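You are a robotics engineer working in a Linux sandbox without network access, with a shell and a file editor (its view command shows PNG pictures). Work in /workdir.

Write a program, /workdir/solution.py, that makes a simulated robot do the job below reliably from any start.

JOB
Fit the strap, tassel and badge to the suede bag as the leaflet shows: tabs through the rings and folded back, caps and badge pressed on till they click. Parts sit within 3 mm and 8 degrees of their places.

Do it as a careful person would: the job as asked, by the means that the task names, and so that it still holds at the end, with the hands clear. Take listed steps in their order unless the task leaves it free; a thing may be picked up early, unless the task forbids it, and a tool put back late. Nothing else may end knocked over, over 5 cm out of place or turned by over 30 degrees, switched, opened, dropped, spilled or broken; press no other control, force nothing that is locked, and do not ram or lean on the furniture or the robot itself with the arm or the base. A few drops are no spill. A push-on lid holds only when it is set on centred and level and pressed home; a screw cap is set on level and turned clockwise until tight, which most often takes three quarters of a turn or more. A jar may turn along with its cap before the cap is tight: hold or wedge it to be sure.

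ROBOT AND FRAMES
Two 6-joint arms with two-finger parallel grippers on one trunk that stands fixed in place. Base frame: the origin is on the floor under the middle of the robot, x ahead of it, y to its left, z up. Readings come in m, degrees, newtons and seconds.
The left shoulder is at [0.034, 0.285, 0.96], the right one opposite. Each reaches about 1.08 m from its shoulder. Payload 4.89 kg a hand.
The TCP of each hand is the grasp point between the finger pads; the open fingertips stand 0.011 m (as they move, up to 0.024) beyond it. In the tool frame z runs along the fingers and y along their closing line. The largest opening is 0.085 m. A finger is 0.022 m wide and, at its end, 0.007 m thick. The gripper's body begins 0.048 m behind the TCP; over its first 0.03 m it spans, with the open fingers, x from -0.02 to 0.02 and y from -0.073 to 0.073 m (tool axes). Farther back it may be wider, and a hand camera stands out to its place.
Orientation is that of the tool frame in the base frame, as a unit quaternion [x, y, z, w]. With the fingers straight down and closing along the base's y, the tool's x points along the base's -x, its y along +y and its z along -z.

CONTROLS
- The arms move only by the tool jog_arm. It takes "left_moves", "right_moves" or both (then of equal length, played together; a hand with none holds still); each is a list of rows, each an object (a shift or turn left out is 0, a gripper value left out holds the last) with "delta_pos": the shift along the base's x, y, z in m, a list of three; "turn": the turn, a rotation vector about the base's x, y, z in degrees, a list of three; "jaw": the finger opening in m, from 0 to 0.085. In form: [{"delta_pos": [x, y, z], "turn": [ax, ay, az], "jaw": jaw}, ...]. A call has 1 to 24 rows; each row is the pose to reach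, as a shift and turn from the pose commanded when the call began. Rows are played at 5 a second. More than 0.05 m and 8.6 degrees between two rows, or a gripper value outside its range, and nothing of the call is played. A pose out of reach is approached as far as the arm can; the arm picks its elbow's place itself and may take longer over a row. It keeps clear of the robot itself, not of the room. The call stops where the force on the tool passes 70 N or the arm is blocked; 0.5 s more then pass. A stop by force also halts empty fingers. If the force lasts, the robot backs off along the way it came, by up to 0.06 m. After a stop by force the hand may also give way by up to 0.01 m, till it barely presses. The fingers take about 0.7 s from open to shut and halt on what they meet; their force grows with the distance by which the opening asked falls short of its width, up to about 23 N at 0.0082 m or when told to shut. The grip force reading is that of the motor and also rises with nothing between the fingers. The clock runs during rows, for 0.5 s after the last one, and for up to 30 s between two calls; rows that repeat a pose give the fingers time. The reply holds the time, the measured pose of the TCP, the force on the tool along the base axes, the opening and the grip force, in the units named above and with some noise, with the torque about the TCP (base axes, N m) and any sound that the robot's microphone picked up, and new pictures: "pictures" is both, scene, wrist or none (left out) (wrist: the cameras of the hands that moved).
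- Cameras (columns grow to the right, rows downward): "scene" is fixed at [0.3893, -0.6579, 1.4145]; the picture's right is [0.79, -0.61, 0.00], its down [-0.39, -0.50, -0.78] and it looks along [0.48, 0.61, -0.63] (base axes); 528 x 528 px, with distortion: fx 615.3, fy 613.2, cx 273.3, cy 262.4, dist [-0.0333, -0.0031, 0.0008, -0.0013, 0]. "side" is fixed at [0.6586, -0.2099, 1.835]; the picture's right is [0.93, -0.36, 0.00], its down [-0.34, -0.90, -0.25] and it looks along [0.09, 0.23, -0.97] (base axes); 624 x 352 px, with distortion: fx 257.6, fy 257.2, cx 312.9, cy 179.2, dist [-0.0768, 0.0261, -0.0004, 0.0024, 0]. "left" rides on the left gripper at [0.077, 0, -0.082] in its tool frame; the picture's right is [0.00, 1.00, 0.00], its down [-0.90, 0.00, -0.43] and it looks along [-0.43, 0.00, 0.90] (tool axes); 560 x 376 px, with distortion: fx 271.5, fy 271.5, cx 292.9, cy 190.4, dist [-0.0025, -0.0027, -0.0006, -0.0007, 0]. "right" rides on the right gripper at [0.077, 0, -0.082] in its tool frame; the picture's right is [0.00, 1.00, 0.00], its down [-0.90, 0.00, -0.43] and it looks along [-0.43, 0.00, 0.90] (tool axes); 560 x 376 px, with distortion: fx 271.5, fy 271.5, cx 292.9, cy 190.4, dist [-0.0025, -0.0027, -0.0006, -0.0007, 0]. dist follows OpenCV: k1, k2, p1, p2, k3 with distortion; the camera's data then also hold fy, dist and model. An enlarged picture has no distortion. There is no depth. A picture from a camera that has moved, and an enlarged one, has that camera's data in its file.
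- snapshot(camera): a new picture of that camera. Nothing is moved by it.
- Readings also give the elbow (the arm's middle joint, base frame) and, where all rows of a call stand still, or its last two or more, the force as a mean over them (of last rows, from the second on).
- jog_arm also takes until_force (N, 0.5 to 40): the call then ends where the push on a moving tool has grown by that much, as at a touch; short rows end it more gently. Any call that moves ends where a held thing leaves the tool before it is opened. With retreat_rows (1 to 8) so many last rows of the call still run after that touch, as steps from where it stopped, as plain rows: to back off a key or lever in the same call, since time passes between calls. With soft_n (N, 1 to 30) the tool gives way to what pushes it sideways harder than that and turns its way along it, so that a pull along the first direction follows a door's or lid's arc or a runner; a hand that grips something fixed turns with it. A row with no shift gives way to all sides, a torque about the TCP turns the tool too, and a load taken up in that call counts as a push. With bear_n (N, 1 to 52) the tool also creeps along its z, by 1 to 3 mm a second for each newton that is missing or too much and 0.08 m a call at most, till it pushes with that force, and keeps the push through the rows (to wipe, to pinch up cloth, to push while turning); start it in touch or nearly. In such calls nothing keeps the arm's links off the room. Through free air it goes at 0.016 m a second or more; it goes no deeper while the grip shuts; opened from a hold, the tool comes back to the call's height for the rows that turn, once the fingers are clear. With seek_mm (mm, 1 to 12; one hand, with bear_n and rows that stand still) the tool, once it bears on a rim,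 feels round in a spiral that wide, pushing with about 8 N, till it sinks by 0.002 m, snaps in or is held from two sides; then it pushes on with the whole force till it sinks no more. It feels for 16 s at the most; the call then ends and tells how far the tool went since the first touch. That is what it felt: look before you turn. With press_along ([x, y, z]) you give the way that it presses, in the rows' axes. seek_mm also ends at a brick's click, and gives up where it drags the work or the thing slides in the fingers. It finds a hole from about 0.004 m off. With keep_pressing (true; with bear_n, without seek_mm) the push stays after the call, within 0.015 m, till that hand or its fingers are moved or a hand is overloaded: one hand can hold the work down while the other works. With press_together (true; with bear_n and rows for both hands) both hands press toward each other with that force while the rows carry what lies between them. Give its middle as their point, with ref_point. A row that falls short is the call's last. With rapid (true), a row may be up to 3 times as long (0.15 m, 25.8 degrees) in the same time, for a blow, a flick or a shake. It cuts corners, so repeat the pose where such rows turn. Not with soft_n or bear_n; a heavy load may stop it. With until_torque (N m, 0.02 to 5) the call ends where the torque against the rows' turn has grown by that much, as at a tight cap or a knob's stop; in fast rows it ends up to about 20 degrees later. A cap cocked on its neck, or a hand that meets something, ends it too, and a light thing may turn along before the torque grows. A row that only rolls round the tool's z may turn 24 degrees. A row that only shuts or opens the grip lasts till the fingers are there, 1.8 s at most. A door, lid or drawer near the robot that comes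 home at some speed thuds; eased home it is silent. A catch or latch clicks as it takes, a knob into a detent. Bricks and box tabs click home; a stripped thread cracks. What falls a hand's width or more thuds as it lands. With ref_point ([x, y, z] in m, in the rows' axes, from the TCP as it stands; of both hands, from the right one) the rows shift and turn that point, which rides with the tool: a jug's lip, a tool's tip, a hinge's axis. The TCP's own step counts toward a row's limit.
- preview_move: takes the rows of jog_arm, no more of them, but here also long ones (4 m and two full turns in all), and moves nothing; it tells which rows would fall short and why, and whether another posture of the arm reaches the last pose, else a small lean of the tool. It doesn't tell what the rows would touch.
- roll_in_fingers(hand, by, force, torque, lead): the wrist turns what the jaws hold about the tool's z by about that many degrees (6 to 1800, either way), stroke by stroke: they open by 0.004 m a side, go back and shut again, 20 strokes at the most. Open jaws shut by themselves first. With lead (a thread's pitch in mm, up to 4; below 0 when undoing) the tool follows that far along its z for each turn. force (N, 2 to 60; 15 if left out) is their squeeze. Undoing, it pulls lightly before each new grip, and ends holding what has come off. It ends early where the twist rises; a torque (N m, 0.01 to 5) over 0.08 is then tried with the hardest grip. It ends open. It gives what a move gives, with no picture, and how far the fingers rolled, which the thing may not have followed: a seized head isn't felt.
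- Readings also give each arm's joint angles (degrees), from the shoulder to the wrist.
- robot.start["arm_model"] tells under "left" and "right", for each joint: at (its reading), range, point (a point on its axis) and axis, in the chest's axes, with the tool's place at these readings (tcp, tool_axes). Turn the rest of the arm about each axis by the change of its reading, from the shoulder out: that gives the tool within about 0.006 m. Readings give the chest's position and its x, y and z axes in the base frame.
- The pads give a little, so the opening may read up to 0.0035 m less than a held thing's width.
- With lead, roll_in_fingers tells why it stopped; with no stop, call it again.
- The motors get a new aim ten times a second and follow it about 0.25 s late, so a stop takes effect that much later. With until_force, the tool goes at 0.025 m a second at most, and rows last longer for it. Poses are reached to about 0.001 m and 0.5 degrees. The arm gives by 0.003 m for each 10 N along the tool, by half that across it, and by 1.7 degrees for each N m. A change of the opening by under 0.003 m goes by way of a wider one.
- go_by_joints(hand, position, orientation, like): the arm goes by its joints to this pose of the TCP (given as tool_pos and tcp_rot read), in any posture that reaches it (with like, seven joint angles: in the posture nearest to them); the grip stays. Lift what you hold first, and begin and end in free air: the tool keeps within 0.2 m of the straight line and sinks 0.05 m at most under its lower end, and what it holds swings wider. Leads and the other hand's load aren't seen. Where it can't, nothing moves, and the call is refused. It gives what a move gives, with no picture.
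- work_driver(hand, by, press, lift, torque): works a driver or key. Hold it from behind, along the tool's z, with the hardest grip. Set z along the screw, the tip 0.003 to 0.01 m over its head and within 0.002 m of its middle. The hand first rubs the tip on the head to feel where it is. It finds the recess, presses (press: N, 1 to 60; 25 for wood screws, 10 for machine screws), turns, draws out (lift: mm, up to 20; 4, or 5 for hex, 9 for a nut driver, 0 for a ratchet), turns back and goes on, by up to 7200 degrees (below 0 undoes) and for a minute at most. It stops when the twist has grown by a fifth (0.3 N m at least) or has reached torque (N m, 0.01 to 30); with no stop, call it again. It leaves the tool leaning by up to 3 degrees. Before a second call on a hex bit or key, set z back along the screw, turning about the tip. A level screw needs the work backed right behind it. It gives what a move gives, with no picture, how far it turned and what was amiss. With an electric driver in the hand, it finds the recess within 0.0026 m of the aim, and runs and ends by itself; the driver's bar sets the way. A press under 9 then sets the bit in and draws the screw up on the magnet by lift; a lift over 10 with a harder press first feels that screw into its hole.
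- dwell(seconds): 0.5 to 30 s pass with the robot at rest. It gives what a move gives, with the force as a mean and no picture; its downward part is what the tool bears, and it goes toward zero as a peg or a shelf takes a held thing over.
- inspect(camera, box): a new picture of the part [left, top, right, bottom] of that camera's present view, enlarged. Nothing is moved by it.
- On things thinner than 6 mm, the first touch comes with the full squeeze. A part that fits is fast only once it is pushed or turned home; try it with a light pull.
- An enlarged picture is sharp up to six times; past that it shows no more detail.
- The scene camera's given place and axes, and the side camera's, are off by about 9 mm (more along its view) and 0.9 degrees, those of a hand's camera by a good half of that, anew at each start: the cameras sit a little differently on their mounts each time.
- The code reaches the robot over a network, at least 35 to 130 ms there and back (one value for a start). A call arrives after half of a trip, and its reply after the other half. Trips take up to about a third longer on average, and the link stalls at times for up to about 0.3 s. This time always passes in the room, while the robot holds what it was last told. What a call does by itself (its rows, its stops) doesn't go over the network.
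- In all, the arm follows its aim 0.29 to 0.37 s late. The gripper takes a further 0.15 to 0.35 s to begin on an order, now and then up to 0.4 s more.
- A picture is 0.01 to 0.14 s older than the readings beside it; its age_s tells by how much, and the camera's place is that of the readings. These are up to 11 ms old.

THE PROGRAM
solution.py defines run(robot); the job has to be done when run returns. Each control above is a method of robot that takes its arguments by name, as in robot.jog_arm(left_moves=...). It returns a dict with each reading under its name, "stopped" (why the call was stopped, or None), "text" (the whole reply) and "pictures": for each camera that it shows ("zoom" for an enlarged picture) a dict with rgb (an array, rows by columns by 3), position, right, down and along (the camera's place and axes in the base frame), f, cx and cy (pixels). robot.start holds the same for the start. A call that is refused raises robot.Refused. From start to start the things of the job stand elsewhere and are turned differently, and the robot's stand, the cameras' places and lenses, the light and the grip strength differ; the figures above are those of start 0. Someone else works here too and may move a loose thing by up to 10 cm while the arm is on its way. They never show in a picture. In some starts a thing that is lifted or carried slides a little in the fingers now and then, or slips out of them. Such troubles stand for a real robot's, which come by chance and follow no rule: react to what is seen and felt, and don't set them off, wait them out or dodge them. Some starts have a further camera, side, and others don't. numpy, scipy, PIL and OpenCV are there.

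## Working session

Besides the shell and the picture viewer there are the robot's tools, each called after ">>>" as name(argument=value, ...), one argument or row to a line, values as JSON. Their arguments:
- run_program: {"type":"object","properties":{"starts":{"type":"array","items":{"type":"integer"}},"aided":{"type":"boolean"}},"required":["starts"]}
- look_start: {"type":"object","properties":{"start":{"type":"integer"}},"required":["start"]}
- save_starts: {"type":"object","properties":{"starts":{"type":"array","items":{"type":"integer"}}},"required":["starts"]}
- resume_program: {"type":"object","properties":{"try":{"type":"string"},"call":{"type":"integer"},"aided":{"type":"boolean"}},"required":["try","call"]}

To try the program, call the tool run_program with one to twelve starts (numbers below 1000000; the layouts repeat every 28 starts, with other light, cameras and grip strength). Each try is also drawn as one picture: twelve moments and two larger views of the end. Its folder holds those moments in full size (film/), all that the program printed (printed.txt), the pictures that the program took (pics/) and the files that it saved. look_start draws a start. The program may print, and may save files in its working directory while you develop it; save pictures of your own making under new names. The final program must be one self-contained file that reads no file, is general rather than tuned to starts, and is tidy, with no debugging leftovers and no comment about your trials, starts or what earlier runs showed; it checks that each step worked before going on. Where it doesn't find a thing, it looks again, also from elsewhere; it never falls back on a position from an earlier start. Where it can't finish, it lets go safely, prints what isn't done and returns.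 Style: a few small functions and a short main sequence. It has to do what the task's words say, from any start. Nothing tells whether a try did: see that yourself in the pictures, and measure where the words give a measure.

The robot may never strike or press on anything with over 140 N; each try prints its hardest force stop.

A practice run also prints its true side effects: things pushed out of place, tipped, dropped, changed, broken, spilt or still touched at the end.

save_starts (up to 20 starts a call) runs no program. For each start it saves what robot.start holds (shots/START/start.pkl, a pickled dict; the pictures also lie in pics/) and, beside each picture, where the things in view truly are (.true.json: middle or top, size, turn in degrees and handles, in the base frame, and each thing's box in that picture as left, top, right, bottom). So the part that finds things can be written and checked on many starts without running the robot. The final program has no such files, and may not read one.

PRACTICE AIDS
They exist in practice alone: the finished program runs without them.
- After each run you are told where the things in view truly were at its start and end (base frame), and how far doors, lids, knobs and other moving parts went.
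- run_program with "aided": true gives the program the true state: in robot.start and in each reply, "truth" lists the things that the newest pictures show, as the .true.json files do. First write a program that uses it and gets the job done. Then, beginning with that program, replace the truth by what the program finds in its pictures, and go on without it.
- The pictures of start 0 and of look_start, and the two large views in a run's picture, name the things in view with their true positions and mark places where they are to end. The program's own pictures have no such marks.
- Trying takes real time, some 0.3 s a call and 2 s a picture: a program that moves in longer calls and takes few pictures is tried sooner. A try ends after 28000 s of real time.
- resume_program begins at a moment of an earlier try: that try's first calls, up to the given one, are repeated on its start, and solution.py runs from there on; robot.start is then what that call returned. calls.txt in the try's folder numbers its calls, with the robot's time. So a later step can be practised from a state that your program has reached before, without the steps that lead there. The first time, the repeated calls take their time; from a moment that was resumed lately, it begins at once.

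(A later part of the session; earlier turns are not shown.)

View /workdir/v/a.png

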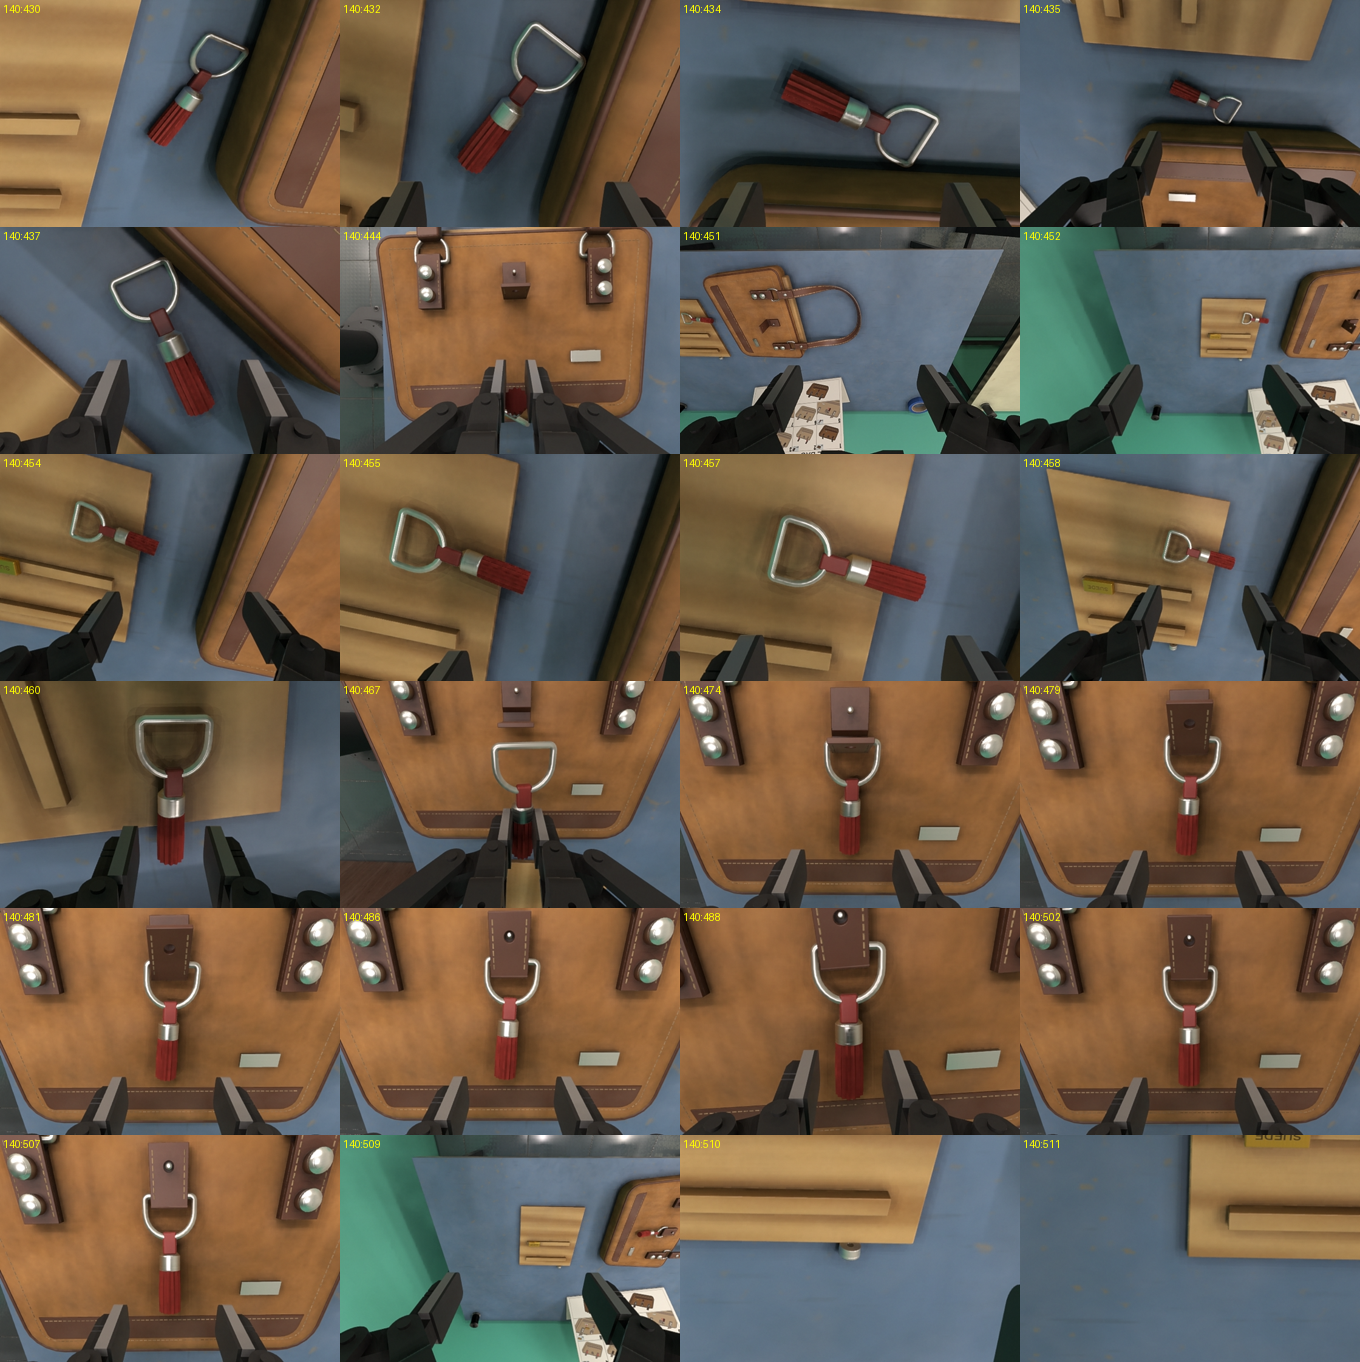

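```bash
cd /workdir; cat src/g_handling.py
```

```text
# ---------------------------------------------------------------- taking and putting down

# A part in the fingers: the tool's pose in the part's frame, the opening, and the degrees by which the closing pads turn it.
Load = namedtuple("Load", "part grip width slant", defaults=[0])
LEANS = np.array([-60, -52, -44, -36, -28, -21, -14, -7, 0, 7, 14, 21, 28, 36, 44, 52, 60])
JAW_PLAY, STRAP_HEADROOM = 0.016, 0.1


def loads_for(hand, pose, part, hold):
    """The grips of one hold that are within reach and give the pads enough to bear on, with their costs."""
    frame = pose @ hold.frame
    slope = np.degrees(np.arcsin(frame[2, 1].clip(-1, 1)))
    lean, offset, depth = np.tile(grid(LEANS, np.arange(-8, 9, 2) / 1000, np.array([0, 1, 2, 3, 4, 6, 9]) / 1000).T, 2)
    side = np.repeat([0, 180], len(lean) // 2)
    tips = shift(*frame[:3, 3]) @ turn(z=heading(frame)) @ turn(x=slope) @ pointing(side, lean) @ shift(offset, 0, depth)
    across, _, beyond_tip = carry(inverse(tips) @ frame, hold.contact).T
    cover = np.mean(np.clip(-np.maximum(np.abs(across) - 0.0105, beyond_tip) / 0.001 + 0.5, 0, 1), 0)
    tools = tips @ shift(z=-tip_length(hold.width))
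    costs = (0.004 * np.abs(lean) + (lean / 55) ** 2 + 2 * (1 - cover) + 25 * np.abs(offset) + 0.025 * abs(slope) + 5 * hold.width
             + 0.0006 * np.abs(hand.roll(tools) - hand.roll(hand.pose)))
    lowest = carry(tools, finger_sections(hold.width)[0][0] * (1, 0, 1))[..., 2].min(1)
    above_sole = lowest > carry(pose, part.hull)[:, 2].min() - 0.003
    fit = (cover > 0.45) & above_sole & hand.reaches(tools) & hand.reaches(raised(tools, 0.03)) & (abs(slope) < 42)
    return inverse(pose) @ tools[fit], costs[fit]


def crowding(plans, tools, hull):
    """A price for how near the hand comes to obstacles at each pose."""
    prices, near = np.zeros(len(tools)), np.ones(len(tools), bool)
    for heights, price in plans:
        near[near] = clearance(heights, tools[near], hull) < 0.0005
        prices[near] = price
    return prices


def priced_plans(bench, but):
    """Plans of the obstacles with ever less margin, each with the price of touching it."""
    plans = [(bench.obstacles(margin, but), price) for margin, price in ((0.006, 0.25), (0.004, 0.5), (0.002, 1.5), (0, 3))]
    return [*plans, (-widened(-plans[-1][0], CELL), np.inf)]


def slanted(part, pose, slant):
    """The pose of a part once the pads have turned it on the spot, and the play that the jaws need for that."""
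    middle = shift(*(pose @ part.holds[0].frame)[:3, 3])
    return middle @ turn(z=slant) @ inverse(middle) @ pose, JAW_PLAY + 0.0007 * abs(slant)


def ways_to_hold(bench, hand, part, pose, but=None, slants=(0,)):
    """The costs and loads of the ways in which a hand can take a part as it lies, the best first."""
    plans, ways = priced_plans(bench, but), []
    for hold, slant in itertools.product(part.holds, slants):
        turned, play = slanted(part, pose, slant)
        grips, costs = loads_for(hand, turned, part, hold)
        costs += crowding(plans, turned @ grips, hand_hull(hold.width, hold.width + play))
        costs += 2 * hidden(bench, hand, raised(turned @ grips, 0.015), pose[:3, 3])
        ways += [(cost, Load(part, grip, hold.width, slant)) for cost, grip in zip(costs, grips) if cost < np.inf]
    return sorted(ways, key=lambda way: way[0])


def way_to_seat(bench, hand, seat, pose, ways):
    """The best load with which the hand can also bring the part to its seat, and the part's pose on the bag."""
    places, plans = every(seat.pose, seat.part.twins), priced_plans(bench, seat)[:3]
    best = np.inf, None, None
    for batch in itertools.takewhile(lambda batch: batch[0][0] < best[0] and tilt(pose) < 60, batches(ways, 100)):
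        grips, width = np.array([load.grip for _, load in batch]), max(load.width for _, load in batch)
        tools = bench.bag @ places @ grips[:, None]
        turned = hand.roll(pose @ grips)[:, None] - hand.roll(tools)
        costs = np.array([cost for cost, _ in batch])[:, None] + 0.0006 * np.abs(turned)
        if seat.tab:
            costs += 0.8 * (grips[:, None, 1, 0] > 0)
        if seat.part is RING:
            wound = np.abs(winding_after(bench.lay, (hand, grips[:, None], pose, bench.bag @ places)))
            costs += np.where(wound < 180, 0, np.inf if bench.filled else (wound - 180) / 90)
        fit = (costs < best[0]) & hand.reaches(tools, 0.01) & hand.reaches(raised(tools, 0.08 if seat.tab else 0.02), 0.01)
        prices = crowding(plans, tools[fit], hand_hull(batch[0][1].width, width + 0.01))
        costs[fit] += np.where(prices < plans[-1][1], prices, np.inf)
        costs[~fit] = np.inf
        way, twin = np.unravel_index(costs.argmin(), costs.shape)
        best = min(best, (costs[way, twin], batch[way][1], places[twin]), key=lambda choice: choice[0])
    return best[1:]


def squeezed(load, width):
    """A load once the fingers have closed to a width. The pads may have squared the part up to another hold."""
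    if abs(width - load.width) < 0.003:
        return load
    for hold in load.part.holds:
        frame = inverse(load.grip) @ hold.frame
        if abs(width - hold.width) < 0.002 and abs(frame[1, 1]) > 0.6:
            squaring = Rotation.align_vectors([[0, np.sign(frame[1, 1]), 0]], [frame[:3, 1]])[0].as_rotvec(degrees=True)
            frame = shift(*frame[:3, 3] * (1, 0, 1)) @ turn(*squaring) @ shift(*-frame[:3, 3]) @ frame
            return Load(load.part, hold.frame @ inverse(frame), hold.width)
    raise Setback(f"the fingers did not close on the {load.part.name} as meant")


def take(bench, hand, pose, load):
    """Closes the fingers on a part, after a last look from just above it."""
    part = load.part
    turned, play = slanted(part, pose, load.slant)
    travel(bench, hand, raised(turned @ load.grip, 0.03), min(load.width + play, WIDEST), 0.07 if part is RING else 0.018)
    score, pose = refit(part, [hand.look(pose[:3, 3], 0.035 + size_of(part))], pose, (0.01, 0.01, 0, 0, 0, 1))
    if score < 0.6 * LEAST_LIKENESS:
        raise Setback(f"the {part.name} is no longer where it was")
    goal = slanted(part, pose, load.slant)[0] @ load.grip
    for height, within in ((0.012, 0.002), (0.003, 0.001), (0, 0.0007)):
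        hand.ease(raised(goal, height), within, until_force=4)
    if gap(hand.pose, goal) > 0.0025:
        raise Setback(f"something keeps the fingers from the {part.name}")
    hand.set_jaw(0)
    ahead, _, deeper = (inverse(goal) @ hand.pose)[:3, 3]
    hand.load = squeezed(load._replace(grip=load.grip @ shift(ahead, 0, deeper)), hand.width)
    bench.note_lying(part, pose, False)


def release(hand, play=JAW_PLAY, back=0.022):
    """Opens the fingers and draws them back."""
    hand.set_jaw(min(WIDEST, hand.width + play))
    hand.load = None
    hand.move(raised(hand.pose @ shift(z=-back), 0.004), step=0.012)


def check_grip(hand, view):
    """Measures how the part sits in the fingers, as far as one picture shows it: across the line of sight."""
    part, pose = hand.load.part, view.tool @ inverse(hand.load.grip)
    x, _, z = carry(inverse(view.tool), pose[:3, 3]) - hand.mount[:3, 3]
    axes = view.tool @ turn(y=np.degrees(np.arctan2(x, z)))
    seeds = shift(*np.outer(axes[:3, 0], np.arange(-8, 9) / 1000)) @ pose
    firm = search(part.shape, [view], seeds, (0.001, 0.0003, 0, 0.1, 0.1, 0.1), 0.001, 0.0002, axes)
    swung = search(part.shape, [view], seeds, (0.003, 0.0003, 0, 1, 5, 1), 0.002, 0.0002, axes)
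    score, pose = swung if swung[0] > 1.2 * firm[0] else firm
    if score < 0.5 * LEAST_LIKENESS:
        raise Setback(f"the {part.name} does not sit well in the fingers")
    hand.load = hand.load._replace(grip=inverse(pose) @ view.tool)


def way_to_right(bench, hand, pose, ways):
    """A load and a pose to put the part down in, as nearly face up as the hand can turn it at one go."""
    part, ways = ways[0][1].part, ways[:3000]
    grips = np.array([load.grip for _, load in ways])
    angles = np.arange(-170, 181, 10)
    attitudes = np.concatenate([turn(x=angles), turn(y=angles)])
    ups, hull = attitudes[:, 2, :3].T, hand_hull(ways[0][1].width, ways[0][1].width + JAW_PLAY)
    sole = np.min(part.hull @ ups, 0)
    drop = (sole - np.vstack([np.min(carry(batch, hull) @ ups, 1) for batch in batches(grips, 200)])).clip(0)
    lean = np.degrees(np.arccos(np.clip(-grips[:, :3, 2] @ ups, -1, 1)))
    costs = (np.array([cost for cost, _ in ways])[:, None] + (lean / 55) ** 2 + 150 * drop + np.where(lean > 66, np.inf, 0)
             + np.interp(tilt(attitudes), [0, 25, 40, 60, 90, 110, 180], [0, 0.2, 0.8, 4, 4, 6, 12]))
    spot, heights = bench.free_spots(hand, pose[:3, 3])[0], bench.obstacles(0.008)
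    yaws, best = np.arange(-180, 180, 10), (np.inf, None, None)
    for way, attitude in zip(*np.unravel_index(np.argsort(costs, None)[:1500], costs.shape)):
        if costs[way, attitude] >= best[0]:
            break
        lift = drop[way, attitude] - sole[attitude] + 0.001
        places = raised(shift(*spot), lift) @ turn(z=heading(pose) + yaws) @ attitudes[attitude]
        totals = costs[way, attitude] + 0.0005 * np.abs(yaws)
        fit = (totals < best[0]) & hand.reaches(places @ grips[way], 0.015)
        fit[fit] = clearance(heights, places[fit] @ grips[way], hull) > 0.0005
        if fit.any():
            best = totals[fit].min(), ways[way][1], places[fit][totals[fit].argmin()]
    if best[1] is None:
        raise Setback(f"there is no way to lay the {part.name} down better")
    return best[1:]


def put_down(bench, hand, place):
    goal = place @ hand.load.grip
    bench.note_lying(hand.load.part, place, True)
    travel(bench, hand, raised(goal, 0.012), headroom=STRAP_HEADROOM if hand.load.part is RING else 0.018)
    for height in (0.003, 0):
        hand.ease(raised(goal, height), 0.001, until_force=3)
    bench.lead = hand, place[:3, 3]
    release(hand, back=0.015 + 0.6 * size_of(hand.load.part))


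def lay_aside(bench, hand, leftward=0.0):
    """Puts what a hand holds down on bare table, about so far to the left of where it is."""
    tool = hand.pose if tilt(hand.pose) > 125 else hand.rolled(hand.pose[:3, 3], -UP, hand.roll(hand.pose))
    pose = tool @ inverse(hand.load.grip)
    sole = min(carry(pose, hand.load.part.hull)[:, 2].min(), carry(tool, hand_hull(hand.width))[:, 2].min())
    points = bench.free_spots(hand, pose[:3, 3] + (0, leftward, 0))
    swings = turn(z=wrapped(bearing(points - hand.base) - bearing(pose[:3, 3] - hand.base)))
    places = shift(*points.T) @ swings @ shift(*-pose[:2, 3], -sole) @ pose
    tools = places @ hand.load.grip
    clear = clearance(bench.obstacles(0.016), tools, hand_hull(hand.width + JAW_PLAY)) > -0.006
    put_down(bench, hand, places[np.argmax(2 * clear + hand.reaches(tools))])


def best_ways(bench, first_choice, part, pose):
    """The hand for a loose part and its ways to take it. The other hand or a slant come in where there is no good way."""
    options = [(2 * (hand is not first_choice) + 0.08 * slant, hand, {-slant, slant})
               for hand in hands_for(bench, part) for slant in (0, 25, 45)]
    best = np.inf, first_choice, []
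    for price, hand, slants in sorted(options, key=lambda option: option[0]):
        if price < best[0] and (ways := ways_to_hold(bench, hand, part, pose, slants=slants)):
            best = min(best, (price + ways[0][0], hand, ways), key=lambda choice: choice[0])
    return best[1:]


def find_hold(bench, part):
    """A hand that can take a loose part of a kind, how that part lies, and the ways to take it."""
    seer, pose = locate(bench, part)
    if gap(pose, bench.board) < 0.18:
        track_board(bench, seer.look())
    hand, ways = best_ways(bench, seer, part, pose)
    if not ways:
        bench.duds.append((pose @ part.heart)[:3, 3])
        raise Astray(f"the fingers cannot get at the {part.name}")
    return hand, pose, ways


def fetch(bench, seat):
    """Finds a part for a seat, lays it face up if need be and picks it up.
    Returns the hand and the pose that the part is to have on the bag."""
    for _ in range(5):
        hand, pose, ways = find_hold(bench, seat.part)
        load, place = way_to_seat(bench, hand, seat, pose, ways)
        if load:
            take(bench, hand, pose, load)
            return hand, place
        load, place = way_to_right(bench, hand, pose, ways)
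        take(bench, hand, pose, load)
        put_down(bench, hand, place)
    raise Setback(f"the {seat.part.name} will not lie face up")
```

```bash
cd /workdir; cat src/b_shapes.py src/d_vision.py; cat dev/fb.py
```

```text
# ---------------------------------------------------------------- outlines

# An outline is a table of samples: place (3), direction (3), outward direction (3), the radius of
# the rounding, and the least and most that the outward direction may face the eye for it to show.

def line(start, end, outward=(0, 0, 0), radius=0.0, facing=(-1, 1), pitch=0.003):
    start, end = np.array(start, float), np.array(end, float)
    count = max(1, round(np.linalg.norm(end - start) / pitch + 0.01))
    places = start + np.outer((np.arange(count) + 0.5) / count, end - start)
    rest = [*unit(end - start), *unit(np.array(outward, float)), radius, *facing]
    return np.hstack([places, np.tile(rest, (count, 1))])


def wire(points, radius, pitch=0.003):
    """Both flanks of a round wire."""
    return np.vstack([line(*ends[::way], radius=radius, pitch=pitch)
                      for ends in zip(points, points[1:]) for way in (1, -1)])


def block(low, high, rounding=0.0, pitch=0.003):
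    """A box: a sharp one shows every edge in sight, a rounded one only its silhouette."""
    middle, half = np.add(low, high) / 2, np.abs(np.subtract(high, low)) / 2 - rounding
    edges = []
    for axis, first, second in itertools.product(range(3), (-1, 1), (-1, 1)):
        along, outward = np.roll([1, 0, 0], axis), np.roll([0, first, second], axis)
        edges.append(line(middle + half * (outward - along), middle + half * (outward + along), outward,
                          rounding, (-0.71, 0.71 if rounding else 1), pitch))
    return np.vstack(edges)


def hoop(radius, z, slope=90.0, facing=(0.2, 1), count=24):
    """A circle about the z axis, on a surface whose normal rises by slope."""
    around = (np.arange(count) + 0.5) * 2 * np.pi / count
    spoke = np.column_stack([np.cos(around), np.sin(around), np.zeros(count)])
    outward = np.cos(np.radians(slope)) * spoke + np.sin(np.radians(slope)) * UP
    return np.hstack([radius * spoke + z * UP, np.cross(UP, spoke), outward, np.tile([0, *facing], (count, 1))])


def placed(pose, outline):
    turned = [outline[:, i:i + 3] @ pose[:3, :3].T for i in (3, 6)]
    return np.hstack([carry(pose, outline[:, :3]), *turned, outline[:, 9:]])


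def has(points, face=(0, 0, 0), wanted=1):
    """Points that should show a colour; given a face, only to an eye in front of it."""
    return np.hstack([points[:, :3], np.tile([*face, 0.4 * np.linalg.norm(face), wanted], (len(points), 1))])


def lacks(points, face=(0, 0, 0)):
    return has(points, face, wanted=0)


class Shape:
    """The look of a thing: its outline, and groups of points that have or lack a colour."""

    def __init__(self, *outlines, probes):
        self.outline = table = np.vstack(outlines).astype(np.float32)
        self.place, self.along, self.outward = table[:, 0:3], table[:, 3:6], table[:, 6:9]
        self.radius, self.least, self.most = table[:, 9:].T
        self.probes = [(colour, np.vstack(points)) for colour, *points in probes]

    def rim(self, eyes):
        """For each eye, in the shape's frame: the points of the outline and which of them show."""
        normal = unit(np.cross(self.along, self.place - eyes[:, None].astype(np.float32)))
        facing = -np.sum(np.cross(normal, self.along) * self.outward, -1)
        normal *= np.where(np.sum(normal * self.outward, -1) < 0, -1, 1)[..., None]
        return self.place + self.radius[:, None] * normal, (facing >= self.least) & (facing <= self.most)


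# ---------------------------------------------------------------- pictures

EDGE_BINS = 12
# Middle and spread of each colour, in log(red / blue) and log(green / mean of red and blue).
COLOURS = {"table": (-0.27, 0.03, 0.11, 0.06), "suede": (0.85, 0.08, 0.2, 0.06), "wood": (0.63, 0.12, 0.2, 0.06),
           "leather": (0.44, -0.05, 0.3, 0.06), "brass": (1.16, 0.5, 0.42, 0.22), "red": (1.1, -0.36, 0.4, 0.13),
           "chrome": (0.03, 0.08, 0.17, 0.17), "strap": (0.45, -0.01, 0.33, 0.08),
           "grain": (0.42, -0.045, 0.3, 0.04), "lining": (0.56, 0.035, 0.17, 0.035)}


def fill_hull(image, pixels, value):
    cv2.fillConvexPoly(image, cv2.convexHull(pixels.clip(-2e4, 2e4).round().astype(np.int32)), value)
    return image


def edge_points(logs):
    """The edges of a picture, to a fraction of a pixel: their places, their normals' angles, their weights."""
    smooth = cv2.GaussianBlur(logs, (0, 0), 0.8)
    dx, dy = (cv2.Scharr(smooth, cv2.CV_32F, i, 1 - i, scale=1 / 32) for i in (1, 0))
    xx, yy, xy = (dx * dx).mean(2), (dy * dy).mean(2), (dx * dy).mean(2)
    strength = np.sqrt(np.hypot(xx - yy, 2 * xy))
    grain, halo = max(0.008, 3.5 * np.percentile(strength, 40)), 0.2 * cv2.dilate(strength, np.ones((9, 9)))
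    rows, columns = np.nonzero(strength > np.maximum(grain, halo))
    angles = np.arctan2(2 * xy[rows, columns], (xx - yy)[rows, columns]) / 2
    normals = np.column_stack([np.cos(angles), np.sin(angles)])
    places = np.column_stack([columns, rows])
    foot, before, peak, after, other_foot = (ndimage.map_coordinates(strength, (places + k * normals).T[::-1], order=1)
                                             for k in (-2.5, -1, 0, 1, 2.5))
    rise = peak - np.minimum(foot, other_foot)
    crest = (peak > before) & (peak >= after) & (np.minimum(before, after) > 0) & (rise > np.maximum(grain, 0.45 * peak))
    offset = (after - before)[crest] / (2 * (2 * peak - before - after)[crest])
    return places[crest] + offset[:, None] * normals[crest], angles[crest], 1 / (1 + (0.015 / rise[crest]) ** 2)


class View:
    """A picture from a hand's camera, with its edges and colours."""

    def __init__(self, hand, picture):
        self.hand = hand
        self.tool = hand.offset @ camera_pose(picture) @ inverse(MOUNT)
        self.focal, self.centre = picture["f"], np.array([picture["cx"], picture["cy"]]) - 0.5
        red, green, blue = cv2.split(cv2.blur(np.log(np.asarray(picture["rgb"], np.float32) + 6), (3, 3)))
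        self.tints = np.dstack([red - blue, green - (red + blue) / 2])
        self.size = red.shape[::-1]
        self.clear = self.clear_of_fingers(hand.width)
        self.maps = {}
        places, angles, weights = edge_points(np.log(np.asarray(picture["rgb"], np.float32) + 25))
        keep = self.sample(self.clear, places)
        self.weights = np.append(weights[keep], 0)
        self.index_edges(places[keep], angles[keep])

    @property
    def pose(self):
        return self.tool @ self.hand.mount

    def pixels(self, points):
        """Where points in the camera's frame are in the picture."""
        return self.centre + self.focal * points[..., :2] / np.maximum(points[..., 2:], 0.01)

    def project(self, points):
        return self.pixels(carry(inverse(self.pose), points))

    def cells(self, pixels):
        return tuple(np.clip(pixels[..., i] + 0.5, 0, self.size[i] - 1).astype(int) for i in (1, 0))

    def sample(self, image, pixels):
        return image[self.cells(pixels)]

    def clear_of_fingers(self, width):
        clear = np.zeros(self.size[::-1], np.uint8)
        clear[2:-2, 2:-2] = 1
        for finger in finger_sections(width, margin=0.0005):
            sections = self.pixels(carry(inverse(self.hand.mount), finger))
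            for pair in zip(sections, sections[1:]):
                fill_hull(clear, np.vstack(pair), 0)
        return clear > 0

    def blank_out(self, points):
        """Leaves out of account what a convex thing hides."""
        self.clear = fill_hull(np.uint8(self.clear), self.project(points), 0) > 0

    def index_edges(self, places, angles):
        """Notes for each pixel and direction the nearest edge, and for each edge its plane through the eye."""
        normals = np.column_stack([np.cos(angles), np.sin(angles)])
        planes = unit(np.column_stack([normals, -np.sum(normals * (places - self.centre), 1) / self.focal]))
        self.places = np.vstack([places, [1e4, 1e4]]).astype(np.float32)
        self.planes = np.vstack([planes, [0, 0, 0]]).astype(np.float32)
        self.nearest = np.full((EDGE_BINS, *self.clear.shape), -1, np.int32)
        for k in range(EDGE_BINS):
            chosen = np.flatnonzero(np.abs(np.sin(angles - k * np.pi / EDGE_BINS)) < 0.29)
            if len(chosen):
                numbers = np.full(self.clear.shape, -1, np.int32)
                numbers[self.cells(places[chosen])] = chosen
                labels = cv2.distanceTransformWithLabels(np.uint8(numbers < 0), cv2.DIST_L2, 5,
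                                                         labelType=cv2.DIST_LABEL_PIXEL)[1]
                self.nearest[k] = numbers[numbers >= 0][labels - 1]

    def colour(self, name):
        """How well each pixel has a colour, from 0 to 1."""
        if name not in self.maps:
            misfit = np.sum(((self.tints - self.hand.cast - COLOURS[name][:2]) / COLOURS[name][2:]) ** 2, -1)
            self.maps[name] = self.clear / (1 + (misfit / 1.5) ** 2)
        return self.maps[name]

    def match(self, shape, poses):
        """For a shape at each pose: its outline in the camera's frame, which samples of it are in sight,
        and for each the nearest edge's plane, weight and distance."""
        local = (inverse(self.pose) @ poses).astype(np.float32)
        axes, origin = local[:, :3, :3].transpose(0, 2, 1), local[:, None, :3, 3]
        rim, shown = shape.rim(-(origin @ local[:, :3, :3])[:, 0])
        rim, along = rim @ axes + origin, shape.along @ axes
        course = along[..., :2] * rim[..., 2:] - rim[..., :2] * along[..., 2:]
        bins = np.rint(np.arctan2(course[..., 0], -course[..., 1]) * EDGE_BINS / np.pi).astype(int) % EDGE_BINS
        pixels = self.pixels(rim)
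        rows, columns = self.cells(pixels)
        edges = self.nearest[bins, rows, columns]
        apart = np.maximum(np.linalg.norm(self.places[edges] - pixels, axis=-1) - 1, 0) * np.abs(rim[..., 2]) / self.focal
        planes = self.planes[edges]
        miss = np.maximum(apart, np.abs(np.sum(planes * rim, -1)))
        return rim, shown & self.clear[rows, columns], planes, self.weights[edges], miss


# ---------------------------------------------------------------- fitting shapes to pictures

def colour_likeness(shape, views, poses):
    """How well the colours at each pose are the shape's, from 0 to 1."""
    shares = []
    for colour, probes in shape.probes:
        points, normals = carry(poses, probes[:, :3]), probes[:, 3:6] @ poses[:, :3, :3].transpose(0, 2, 1)
        fitting, probed = 0.35, 0.5
        for view in views:
            pixels = view.project(points)
            in_sight = view.sample(view.clear, pixels) & (np.sum(normals * unit(view.pose[:3, 3] - points), -1) >= probes[:, 6])
            fitting = fitting + np.sum(in_sight * (1 - np.abs(view.sample(view.colour(colour), pixels) - probes[:, 7])), 1)
            probed = probed + in_sight.sum(1)
        shares.append(fitting / probed)
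    return np.exp(np.mean(np.log(shares), 0))


def likeness(shape, views, poses, tolerance):
    """How well the pictures show a shape at each pose, from 0 to 1."""
    poses = np.reshape(poses, (-1, 4, 4))
    if len(poses) > 200:
        return np.concatenate([likeness(shape, views, batch, tolerance) for batch in batches(poses, 200)])
    found, sought = 0.0, 0.0
    for view in views:
        _, shown, _, weights, miss = view.match(shape, poses)
        found = found + np.sum(shown * weights / (1 + (miss / tolerance) ** 2), 1)
        sought = sought + shown.sum(1) + 12 * shown.any(1)
    return found / np.maximum(sought, 1) * colour_likeness(shape, views, poses)


def settle(shape, views, poses, freedom, tolerances, axes=np.eye(4)):
    """Draws each pose to the nearest edges. freedom is how far it may well shift (m) and turn (degrees)
    along and about the given axes."""
    poses = np.array(poses, float).reshape(-1, 4, 4)
    basis = np.kron(np.eye(2), axes[:3, :3]) * [*freedom[:3], *np.radians(freedom[3:])]
    gone = np.zeros((len(poses), 6, 1))
    for tolerance in tolerances:
        stiffness, pull = np.tile(np.eye(6), (len(poses), 1, 1)), -gone
        for view in views:
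            rim, shown, planes, weights, miss = view.match(shape, poses)
            normals, levers = planes @ view.pose[:3, :3].T, carry(view.pose, rim) - poses[:, None, :3, 3]
            slopes = np.concatenate([normals, np.cross(levers, normals)], -1) @ basis
            weighted = slopes.transpose(0, 2, 1) * (shown * weights * (tolerance / (tolerance ** 2 + miss ** 2)) ** 2)[:, None]
            stiffness = stiffness + weighted @ slopes
            pull = pull - weighted @ np.sum(planes * rim, -1, keepdims=True)
        step = np.linalg.solve(stiffness, pull)
        gone += step
        twist = step[..., 0] @ basis.T
        poses[:, :3, :3] = Rotation.from_rotvec(twist[:, 3:]).as_matrix() @ poses[:, :3, :3]
        poses[:, :3, 3] += twist[:, :3]
    return poses


def search(shape, views, seeds, freedom, reach, tolerance, axes=np.eye(4)):
    """The likeness and pose of the best fit, from seeds that are off by up to reach."""
    poses = np.reshape(seeds, (-1, 4, 4))
    for keep, tolerances in zip((60, 20, 8), np.split(np.geomspace(reach, tolerance, 12), 3)):
        scores = likeness(shape, views, poses, tolerances[0])
        poses = settle(shape, views, poses[np.argsort(-scores)[:keep]], freedom, tolerances, axes)
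    scores = likeness(shape, views, poses, tolerance)
    return scores.max(), poses[scores.argmax()]


def batches(items, size):
    return [items[first:first + size] for first in range(0, len(items), size)]


def scattered(poses, spread, step, heights=0.0):
    """Copies of poses, shifted over a square."""
    span = np.arange(-spread, spread + step / 2, step)
    return every(shift(*grid(span, span, heights).T), poses)
# offline bench at picture i of a traced run
from rv import *
def fbench(run,i):
    R=recs(run); e=R[i]
    st=[pickle.load(open(f,'rb')) for f in sorted(glob.glob(f'/workdir/runs/{run}/state*.pkl'),key=lambda f:int(f.split('state')[-1][:-4])) if int(f.split('state')[-1][:-4])<=e['n']][-1]
    class Rb: start={'pictures':{s:st['hands'][s][3] for s in SIDES},**{s+k:v for s in SIDES for k,v in (('_tool_pos',[.6,0,1]),('_tcp_rot',[0,1,0,0]),('_width',.085))}}
    b=Bench(Rb)
    for h in b.body.hands:
        h.mount,h.cast,h.offset,_=st['hands'][h.side]; h.pose=e['tool'] if h.side==e['side'] else h.rest
    sv=[k for k in find(run,'survey') if k<=i][-2:]
    b.bag,b.board=R[sv[-1]+1]['bag'],R[sv[-1]+1]['board']; b.map_table([rview(run,k) for k in sv])
    b.bag,b.board=e['bag'],e['board']; b.folds=dict(zip(TABS,st['folds']))
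    b.filled={s for s in (*RING_SEATS,*CAP_SEATS,TASSEL_SEAT,BADGE_SEAT) if s.name in st['filled']}
    return b
```

```bash
cd /workdir; cat src/f_finding.py; cat dev/trace.py
```

```text
# ---------------------------------------------------------------- finding the bag

FLAT, LOOSE, FREE = (0.01, 0.01, 0.00003, 0, 0, 10), (0.01, 0.01, 0.003, 6, 6, 10), (0.02, 0.02, 0.02, 3, 3, 5)
LEAST_LIKENESS, SURE_LIKENESS = 0.3, 0.44


def find_flat(shape, views, colour, z):
    """The likeness and pose of a large thing that lies level with its top at height z."""
    cells = CELLS[::8, ::8] + (z - TABLE) * UP
    plan = cv2.GaussianBlur(colour_plan(views, colour, cells).clip(0), (0, 0), 3)
    peaks = plan == ndimage.maximum_filter(plan, 7)
    middles = cells[peaks][np.argsort(-plan[peaks])[:3]]
    seeds = scattered(every(shift(*middles.T), turn(z=np.arange(0, 360, 12))), 0.06, 0.015)
    seeds = seeds[np.argsort(-colour_likeness(shape, views, seeds))[:200]]
    score, pose = max((search(shape, [view], seeds, (0.02, 0.02, 0.005, 0.5, 0.5, 10), 0.012, 0.001) for view in views),
                      key=lambda fit: fit[0] * likeness(shape, views, fit[1], 0.01)[0])
    return score, shift(*pose[:2, 3], z) @ turn(z=heading(pose))


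def balance_colours(view):
    """Takes the camera's colour cast from the table."""
    view.hand.cast = np.median(view.tints[(view.colour("table") > 0.15) & (view.tints[..., 0] < 0)], 0) - COLOURS["table"][:2]
    view.maps.clear()


def survey(bench):
    """Overlooks the table with both hands, and finds the bag and the board."""
    park(bench, bench.body.hands)
    views = [hand.look() for hand in bench.body.hands]
    for view in views:
        balance_colours(view)
    for hand in (*bench.body.hands, None):
        bag_score, bag = find_flat(BAG, views, "suede", BAG_TOP)
        board_score, board = find_flat(BOARD, views, "wood", BOARD_TOP)
        if min(bag_score, board_score) > LEAST_LIKENESS:
            bench.bag, bench.board = bag, board
            bench.map_table(views)
            return
        if hand:
            hand.move(shift(0.05, -0.25 * hand.sign) @ hand.rest)
            views.append(hand.look())
            park(bench, [hand])
    raise Setback("the bag or the board is not to be seen")


def calibrate(bench, hand):
    """Learns how the camera sits on the hand, from views of the bag with the wrist rolled three ways."""
    views, fits = [], []
    for roll, lean in ((-120, 0), (0, 20), (120, 0)):
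        travel(bench, hand, viewpoint(bench, hand, carry(bench.bag, (0, 0.02, 0)), 0.14, roll, lean), WIDEST)
        views.append(hand.look())
        fits.append(search(BAG, views[-1:], scattered(bench.bag, 0.016, 0.008, [-0.008, 0, 0.008]), FREE, 0.006, 0.0004))
    edges = [view.match(BAG, pose[None]) for view, (_, pose) in zip(views, fits)]
    points = [carry(inverse(pose) @ view.pose, rim[0]) for view, (_, pose), (rim, *_) in zip(views, fits, edges)]

    def poses(values):
        return MOUNT @ shift(*values[:3] / 100) @ turn(*values[3:6]), bench.bag @ shift(*values[6:8] / 10) @ turn(z=10 * values[8])

    def misses(values):
        mount, bag = poses(values)
        return np.concatenate([values, *(
            (np.sum(planes * carry(inverse(view.tool @ mount) @ bag, rim), -1) * weights / 0.001)[shown & (miss < 0.0006)]
            for view, rim, (_, shown, planes, weights, miss) in zip(views, points, edges))])

    before = hand.mount
    hand.mount, bag = poses(least_squares(misses, np.zeros(9)).x)
    if min(likeness(BAG, [view], bag, 0.0005)[0] / max(score, 0.4) for view, (score, _) in zip(views, fits)) < 0.75:
        hand.mount = before
        raise Setback("the views of the bag do not agree")
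    bench.bag = bag


def track_bag(bench, view):
    """Brings the bag's pose up to date."""
    seeds = scattered(bench.bag @ turn(z=[-3, 0, 3]), 0.014, 0.002)
    score, pose = search(BAG, [view], seeds, (0.01, 0.01, 0, 0, 0, 3), 0.002, 0.0004)
    if score < 0.8 * LEAST_LIKENESS:
        raise Setback("the bag is not where it was")
    bench.bag = pose


def track_board(bench, view):
    """Brings the board's pose up to date, if a view shows enough of it."""
    score, pose = search(BOARD, [view], scattered(bench.board, 0.01, 0.002), (0.004, 0.004, 0, 0, 0, 1), 0.002, 0.0005)
    if score > LEAST_LIKENESS:
        bench.board = pose


def measure_fold(bench, view, tab):
    """By how many degrees a tab leans over. Its base looks like a folded tab, so only a pressed tab may pass for one."""
    folds = np.arange(-28, 91.0)
    scores, raised_up = likeness(tab.shape, [view], bench.bag @ tab.blade(folds), 0.0005), folds < 66
    if bench.folds[tab] < 70 or scores[raised_up].max() > 0.78 * scores.max():
        bench.folds[tab] = folds[np.argmax(raised_up * scores * (1 - np.abs(folds - min(bench.folds[tab], 45)) / 160))]
    return bench.folds[tab]


# ---------------------------------------------------------------- finding parts

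def size_of(part):
    return 2 * np.linalg.norm(part.hull, axis=1).max()


def lying_poses(part, points, rests):
    """For each point of the ground, the poses in which a part may lie over it."""
    yaws = turn(z=np.arange(0, 360, 45 if part is CAP else 18))
    return every(shift(*np.transpose(points)), yaws, rests, inverse(part.heart))


def passing_through(plan):
    """How much of what a plan shows runs on to both sides of each cell, as a strap does but at its ends."""
    offsets = CELL * np.mgrid[-22:23, -22:23]
    radius = np.hypot(*offsets) + 1e-9
    band = 1.0 * (np.abs(radius - 0.037) < 0.007)
    total, *lopsided = (cv2.filter2D(plan, -1, kernel) for kernel in (band, *(band * offsets / radius)))
    return total - np.hypot(*lopsided)


def look_past_fitted(bench, hand, *focus):
    """A view in which the parts that are fitted already are blanked out."""
    view = hand.look(*focus)
    for seat in bench.filled:
        view.blank_out(carry(bench.bag @ seat.pose, 1.15 * seat.part.hull))
    return view


def is_hung(bench, part, pose):
    return any(gap(pose @ inverse(seat.pose) @ seat.tab.root, bench.bag @ seat.tab.root) < 0.025
               for seat in bench.filled if seat.part is part and seat.tab)


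def spots(bench, view, part, region):
    """Points of a region where a picture may show a loose part, the likeliest first."""
    cells = np.dstack([CELLS[..., :2], bench.ground()])
    on_bag = cells[..., 2] > RAIL_TOP + 0.01
    plans = [colour_plan([view], part.colour, cells + 0.007 * UP, hulls) for hulls in ([], bench.bag_hulls())]
    plan = cv2.GaussianBlur(np.where(on_bag, *plans).clip(0), (0, 0), 1.7)
    plan -= cv2.morphologyEx(plan, cv2.MORPH_OPEN, np.ones((17, 17)))
    plan *= region & (bench.tall < TABLE + 0.01) & (CELLS[..., 0] < 1.1)
    if part is CAP:
        plan *= widened(colour_plan([view], "red", cells + 0.007 * UP), 0.008) < 0.5
    if part is RING:
        fill_hull(plan, plan_pixels(carry(bench.bag, grid([-0.165, 0.165], [-0.12, 0.09], 0))), 0)
    ridge = (plan > 0.12) & (plan > 0.9 * widened(plan, 0.006))
    if part is RING:
        plan /= 1 + (passing_through(plan * (plan > 0.08) * ~on_bag) / 8).clip(0, 4)
    points = thinned(cells[ridge][np.argsort(-plan[ridge])], 0.007)[:240]
    if not len(points):
        return points
    scores = likeness(part.shape, [view], lying_poses(part, points, part.rests), 0.002).reshape(len(points), -1).max(1)
    return points[np.argsort(-scores * np.sqrt(on_plan(plan, points)) / (1 + on_plan(on_bag, points)))]


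def thinned(points, spacing):
    chosen = []
    while len(points):
        chosen.append(points[0])
        points = beyond(points, points[0], spacing)
    return np.reshape(chosen, (-1, 3))


def beyond(points, middle, radius):
    return points[np.linalg.norm((points - middle)[:, :2], axis=1) > radius]


def sharpness(view, point):
    """How closely the edges of a picture can be expected to fit."""
    return max(0.0002, np.linalg.norm(view.pose[:3, 3] - point) / view.focal)


def refit(part, views, poses, freedom, spread=0.003):
    """The likeness and pose of a part that lies about as given."""
    seeds = scattered(poses, spread, 0.0015)
    return search(part.shape, views, seeds, freedom, 0.0015, sharpness(views[-1], seeds[0, :3, 3]))


def evidence(part, views, fit):
    """A fit counts for more, the more of the part's outline it accounts for."""
    score, pose = fit
    return score * np.sqrt(sum(view.match(part.shape, pose[None])[1].sum() for view in views))


def fit_lying(part, views, points):
    """The likeness and pose of a part that lies in any way over one of some points of the ground."""
    fits = []
    for rest in part.rests:
        rough = search(part.shape, views, lying_poses(part, points, rest), FLAT, 0.003, 0.001)[1]
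        reverse = shift(*rough[:3, 3]) @ turn(z=180) @ shift(*-rough[:3, 3]) @ rough
        fits += [refit(part, views, pose, FLAT) for pose in (rough, reverse)]
    fits.sort(key=lambda fit: -evidence(part, views, fit))
    if part is CAP:
        return fits[0]
    skews = turn(*grid([-10, 0, 10], [-18, 0, 18], [-8, 0, 8]).T)
    askew = max((refit(part, views, every(pose, skews), LOOSE, 0.0015) for _, pose in fits[:2 * len(views)]),
                key=lambda fit: evidence(part, views, fit))
    return askew if askew[0] > 1.15 * fits[0][0] else fits[0]


def sightings(bench, hand, part, wanted, region):
    """The poses of so many loose parts of a kind as the hand's camera shows in a region from where it is."""
    points, fits = spots(bench, look_past_fitted(bench, hand), part, region), []
    for dud in bench.duds:
        points = beyond(points, dud, 0.012)
    for rank in range(6):
        if not len(points) or sum(score > SURE_LIKENESS * 0.85 ** rank for score, _ in fits) >= wanted:
            break
        near = points[np.linalg.norm(points - points[0], axis=1) < 0.45 * size_of(part)]
        score, pose = fit_lying(part, [look_past_fitted(bench, hand, points[0], 0.03 + 1.5 * size_of(part))], near)
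        points = beyond(points, points[0], 0.005 + 0.25 * size_of(part))
        if score > 0.8 * LEAST_LIKENESS and all(gap(pose, other) > 0.3 * size_of(part) for _, other in fits):
            points = beyond(points, (pose @ part.heart)[:3, 3], 0.01 + 0.25 * size_of(part))
            fits.append((score * 0.85 ** rank, pose))
    return [pose for _, pose in sorted(fits, key=lambda fit: -fit[0])[:wanted]]


def hands_for(bench, part):
    return [bench.body.left] if part is RING else bench.body.hands[::-1]


def lookouts(bench, part):
    """The hands and poses from which to look for a part, the most promising first."""
    if bench.lead:
        hand, point = bench.lead
        yield hand, viewpoint(bench, hand, point, 0.1)
    for hand in hands_for(bench, part):
        yield hand, hand.rest
        for x, y, lean in ((0.74, 0.1, 5), (0.74, 0.56, 5), (0.88, 0.3, 10)):
            yield hand, shift(x, y * hand.sign, 1.08) @ pointing(0, lean)


def close_views(bench, hand, part, pose):
    """Yields a growing list of close views of a part, each from another side."""
    views, roll = [], hand.roll(hand.pose)
    while True:
        travel(bench, hand, viewpoint(bench, hand, pose[:3, 3], 0.07 + 0.4 * size_of(part), roll), 0.06)
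        views.append(look_past_fitted(bench, hand, pose[:3, 3], 0.035 + size_of(part)))
        yield views
        roll = hand.roll(hand.pose) - np.copysign(90, hand.roll(hand.pose))


def examine(bench, hand, part, pose):
    """The pose of a part as close views show it, or None; one is enough if it plainly lies face up."""
    heart = (pose @ part.heart)[:3, 3]
    points = heart + grid([-0.005, 0, 0.005], [-0.005, 0, 0.005], 0)
    points[:, 2] = on_plan(bench.ground(), points)
    for views in close_views(bench, hand, part, pose):
        score, pose = fit_lying(part, views, points)
        if score < 0.4 * len(views) * LEAST_LIKENESS or is_hung(bench, part, pose):
            bench.duds.append(heart)
            return None
        if len(views) > 1 or (tilt(pose) < 1 and score > SURE_LIKENESS):
            bench.lead = hand, heart
            return pose


def locate(bench, part):
    """A hand that sees a loose part of a kind, and how that part lies. Of the two rings, one that lies face up goes first."""
    for hand, lookout in lookouts(bench, part):
        travel(bench, hand, lookout, WIDEST)
        poses = sightings(bench, hand, part, 2 if part is RING and not bench.filled else 1, bench.table)
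        for rough in sorted(poses, key=lambda pose: tilt(pose) // 60):
            pose = examine(bench, hand, part, rough)
            if pose is not None:
                return hand, pose
    bench.duds.clear()
    raise Astray(f"no loose {part.name} is to be seen")

# ---- dev only
import time, pickle, re, functools, traceback, builtins
np.set_printoptions(precision=4,suppress=True,linewidth=200)
class Dev: pass
D=Dev(); D.f=open('trace.txt','w'); D.n=0; D.t=0; D.truth=[]; D.known={}; D.views=[]; D.stack=[]; D.t0=time.time(); D.bench=None; D.part='cap'; D.res=[]
def log(*a): builtins.print(f'{D.n} t{D.t:.0f}',' '*len(D.stack),*a,file=D.f,flush=True)
def print(*a): builtins.print(f'[{D.n} t{D.t:.0f}]',*[x[:60] if str(x).startswith('Not done') else x for x in a]); log('!!',*a)
def mm(v): return '('+' '.join(f'{1000*x:.1f}' for x in v)+')'
def ps(P): return f'{mm(P[:3,3])}y{heading(P):.1f}t{tilt(P):.0f}'
def fmt(r):
    if isinstance(r,np.ndarray) and r.shape==(4,4): return ps(r)
    if isinstance(r,Load): return f'Load[{mm(r.grip[:3,3])} z{r.grip[:3,2].round(2)} x{r.grip[:3,0].round(1)} w{r.width} s{r.slant}]'
    if isinstance(r,Hand): return r.side
    if isinstance(r,(Seat,Tab,Part)): return r.name
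    if isinstance(r,(float,np.floating)): return f'{r:.3f}'
    if isinstance(r,tuple): return ' '.join(map(fmt,r))
    if isinstance(r,(list,np.ndarray)): return f'n={len(r)}'
    return '' if r is None or isinstance(r,(Bench,View,Shape)) else str(r)[:40]
class Spy:
    def __init__(s,robot): s._r=robot; s.start=robot.start; s.Refused=robot.Refused; D.truth=robot.start.get('truth',[])
    def __getattr__(s,name):
        def f(**k):
            r=getattr(s._r,name)(**k); D.n+=1; D.t=r.get('t',D.t); D.truth=r.get('truth',D.truth)
            if 't' in r:
                ex=[re.sub(r'the force on the tool changed.*','F',l)[:110] for l in r['text'].split('\n') if not l.startswith(('left_','right_','chest','t:','left joints','right joints'))]
                for h in ('left','right'):
                    if h+'_moves' in k and (ex or np.abs(r[h+'_contact_force']).max()>2.2 or 'delta_pos' not in k[h+'_moves'][0] and k[h+'_moves'][0]['jaw']==0): log('.',h[0],mm(r[h+'_tool_pos']),'F',r[h+'_contact_force'],'w',r[h+'_width'],*ex)
                for h in D.bench.body.hands if D.bench else ():
                    if h.side+'_moves' in k and h.load: D.part=h.load.part.name
            return r
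        return f
def tpose(t): return shift(*t['centre'])@turn(z=t.get('yaw',0))
def tbag():
    for t in D.truth:
        if 'bag' in t['name']: D.known['bag']=at_height(tpose(t)@shift(y=-0.005),BAG_TOP)
    return D.known.get('bag')
def tnear(name,p):
    c=[t for t in D.truth if name in t['name']]
    if not c: return ''
    t=min(c,key=lambda t:np.linalg.norm(t['centre']-p)); return f"TRUE d{mm(t['centre']-p)}y{t.get('yaw')}t{t.get('tilt')}"
def ident(P):
    for v in D.views[::-1]:
        for t in v['truth']:
            if 'own_corners' in t: return 'LRRL'[np.linalg.norm(t['own_corners']-carry(P,(0,.02,0)),axis=1).argmin()]
    return '?'
def trel(*names):
    B=D.bench.bag if D.bench.bag is not None else tbag()
    if B is None: return ''
    o=[]
    for t in D.truth:
        q=carry(inverse(B),t['centre'])
        if any(n in t['name'] for n in names) and np.abs(q).max()<0.2: o.append(f"{t['name'][:9]} {t['now']}" if 'now' in t else f"{t['name'].split()[-1]} {mm(q)}y{wrapped(t.get('yaw',0)-heading(B)):.0f}t{t.get('tilt')}")
    return 'TRUE '+'; '.join(o) if o else ''
def traced(name,enter=False,extra=None):
    fn=globals()[name]
    @functools.wraps(fn)
    def g(*a,**k):
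        if enter: log('>',name,*map(fmt,a))
        D.stack.append(name)
        try: r=fn(*a,**k)
        finally: D.stack.pop()
        if not enter or extra or r is not None: log(name,fmt(r),extra(r,*a) if extra else '')
        return r
    globals()[name]=g
_look=Hand.look
def look(self,*a):
    v=_look(self,*a); log('look',self.side[0],'pic',len(D.views))
    D.views.append(dict(n=D.n,side=self.side,tool=v.tool,focal=v.focal,centre=v.centre,width=self.width,mount=self.mount,cast=self.cast,stack=list(D.stack),truth=D.truth,bag=D.bench.bag,board=D.bench.board,load=self.load and (self.load.part.name,self.load.grip))); return v
Hand.look=look
_play=Body.play
def play(self,routes,*a,**k):
    o={h:h.pose for h in routes}; r=_play(self,routes,*a,**k)
    for h,p in routes.items(): D.res.append((D.n,h.side,len(p),gap(o[h],p[-1]),gap(p[-2],p[-1]) if len(p)>1 else 0,(h.pose-p[-1])[:3,3],bool(r['stopped']),list(D.stack)))
    return r
Body.play=play
_search=search
def search(*a,**k):
    r=_search(*a,**k)
    if D.stack and D.stack[-1] in('check_grip','track_bag','track_board','calibrate','take','seat_error','aim','push_home','hand_over'): log('search',f'{r[0]:.2f}',ps(inverse(a[1][0].tool)@r[1]) if D.stack[-1]=='check_grip' else ps(r[1]))
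    return r
_lk=likeness
def likeness(*a):
    r=_lk(*a)
    if D.stack and D.stack[-1]=='roll_over': log('faces',r)
    return r
def install():
    G=globals(); state=lambda r,b,s,*a: trel(s.part.name,*(['tab'] if s.tab else []))
    for n,e,x in (('survey',False,lambda r,b: ps(b.bag)+trel('bag')),('calibrate',False,lambda r,b,h: mm((inverse(MOUNT)@h.mount)[:3,3])+ps(b.bag)+trel('bag')),
        ('lead_bag',True,lambda r,b,p:'goal '+ps(p[-1])),('track_bag',False,lambda r,b,v:trel('bag')),('track_board',False,lambda r,b,v:tnear('board',b.board[:3,3])),('measure_fold',False,lambda *a:trel('tab')),
        ('fit_lying',False,lambda r,p,*a:tnear(p.name,r[1][:3,3])),('examine',False,None),('ways_to_hold',False,None),('way_to_seat',False,None),('way_to_right',False,None),('take',True,None),
        ('check_grip',False,lambda r,h,v:tnear(h.load.part.name,(v.tool@inverse(h.load.grip))[:3,3])),('put_down',True,lambda r,b,h,p:tnear(D.part,p[:3,3])),('let_go',True,None),('clear_way',True,None),('lay_aside',True,None),
        ('thread',True,None),('fold',True,None),('press_on',True,state),('seat_error',False,state),('nudge',True,None),('push_home',True,None),('shake_out',True,None),('aim',False,None),('read_strap',False,lambda r,b,h,p,s:f'{b.lay and (round(b.lay.winding),mm(carry(inverse(b.bag),b.lay.links[17,:3,3])))} TRUE '+ident(p)),('roll_over',True,lambda r,b,s:b.lay and b.lay.winding),('way_to_roll',False,None),('hand_over',True,None),('spread_strap',True,None),('follow_strap',False,lambda r,*a:f'{a[3].name[18:23]} {winding(r[1]):.0f}'),('press_tab',False,lambda r,b,s:b.folds[s.tab])):
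        if n in G: traced(n,e,x)
    _init=Bench.__init__
    def init(self,robot): _init(self,robot); D.bench=self
    Bench.__init__=init
    _attempt=attempt
    def att(bench,name,*a):
        pickle.dump(dict(name=name,hands={h.side:(h.mount,h.cast,h.offset,{k:v for k,v in h.lens.items()}) for h in bench.body.hands},bag=bench.bag,folds=list(bench.folds.values()),filled=[s.name for s in bench.filled]),open(f'state{D.n}.pkl','wb'))
        log('=====',name)
        if D.stop and D.stop in name: return False
        return _attempt(bench,name,*a)
    G['attempt']=att
D.stop=None; D.main=run
def run(robot):
    install()
    try: D.main(Spy(robot))
    except Exception: print(traceback.format_exc()[-400:] if "Exception: done" not in traceback.format_exc() else "")
    finally: pickle.dump(D.res,open('res.pkl','wb')); pickle.dump(D.views,open('views.pkl','wb')); print('real',round(time.time()-D.t0),'pics',len(D.views))
```

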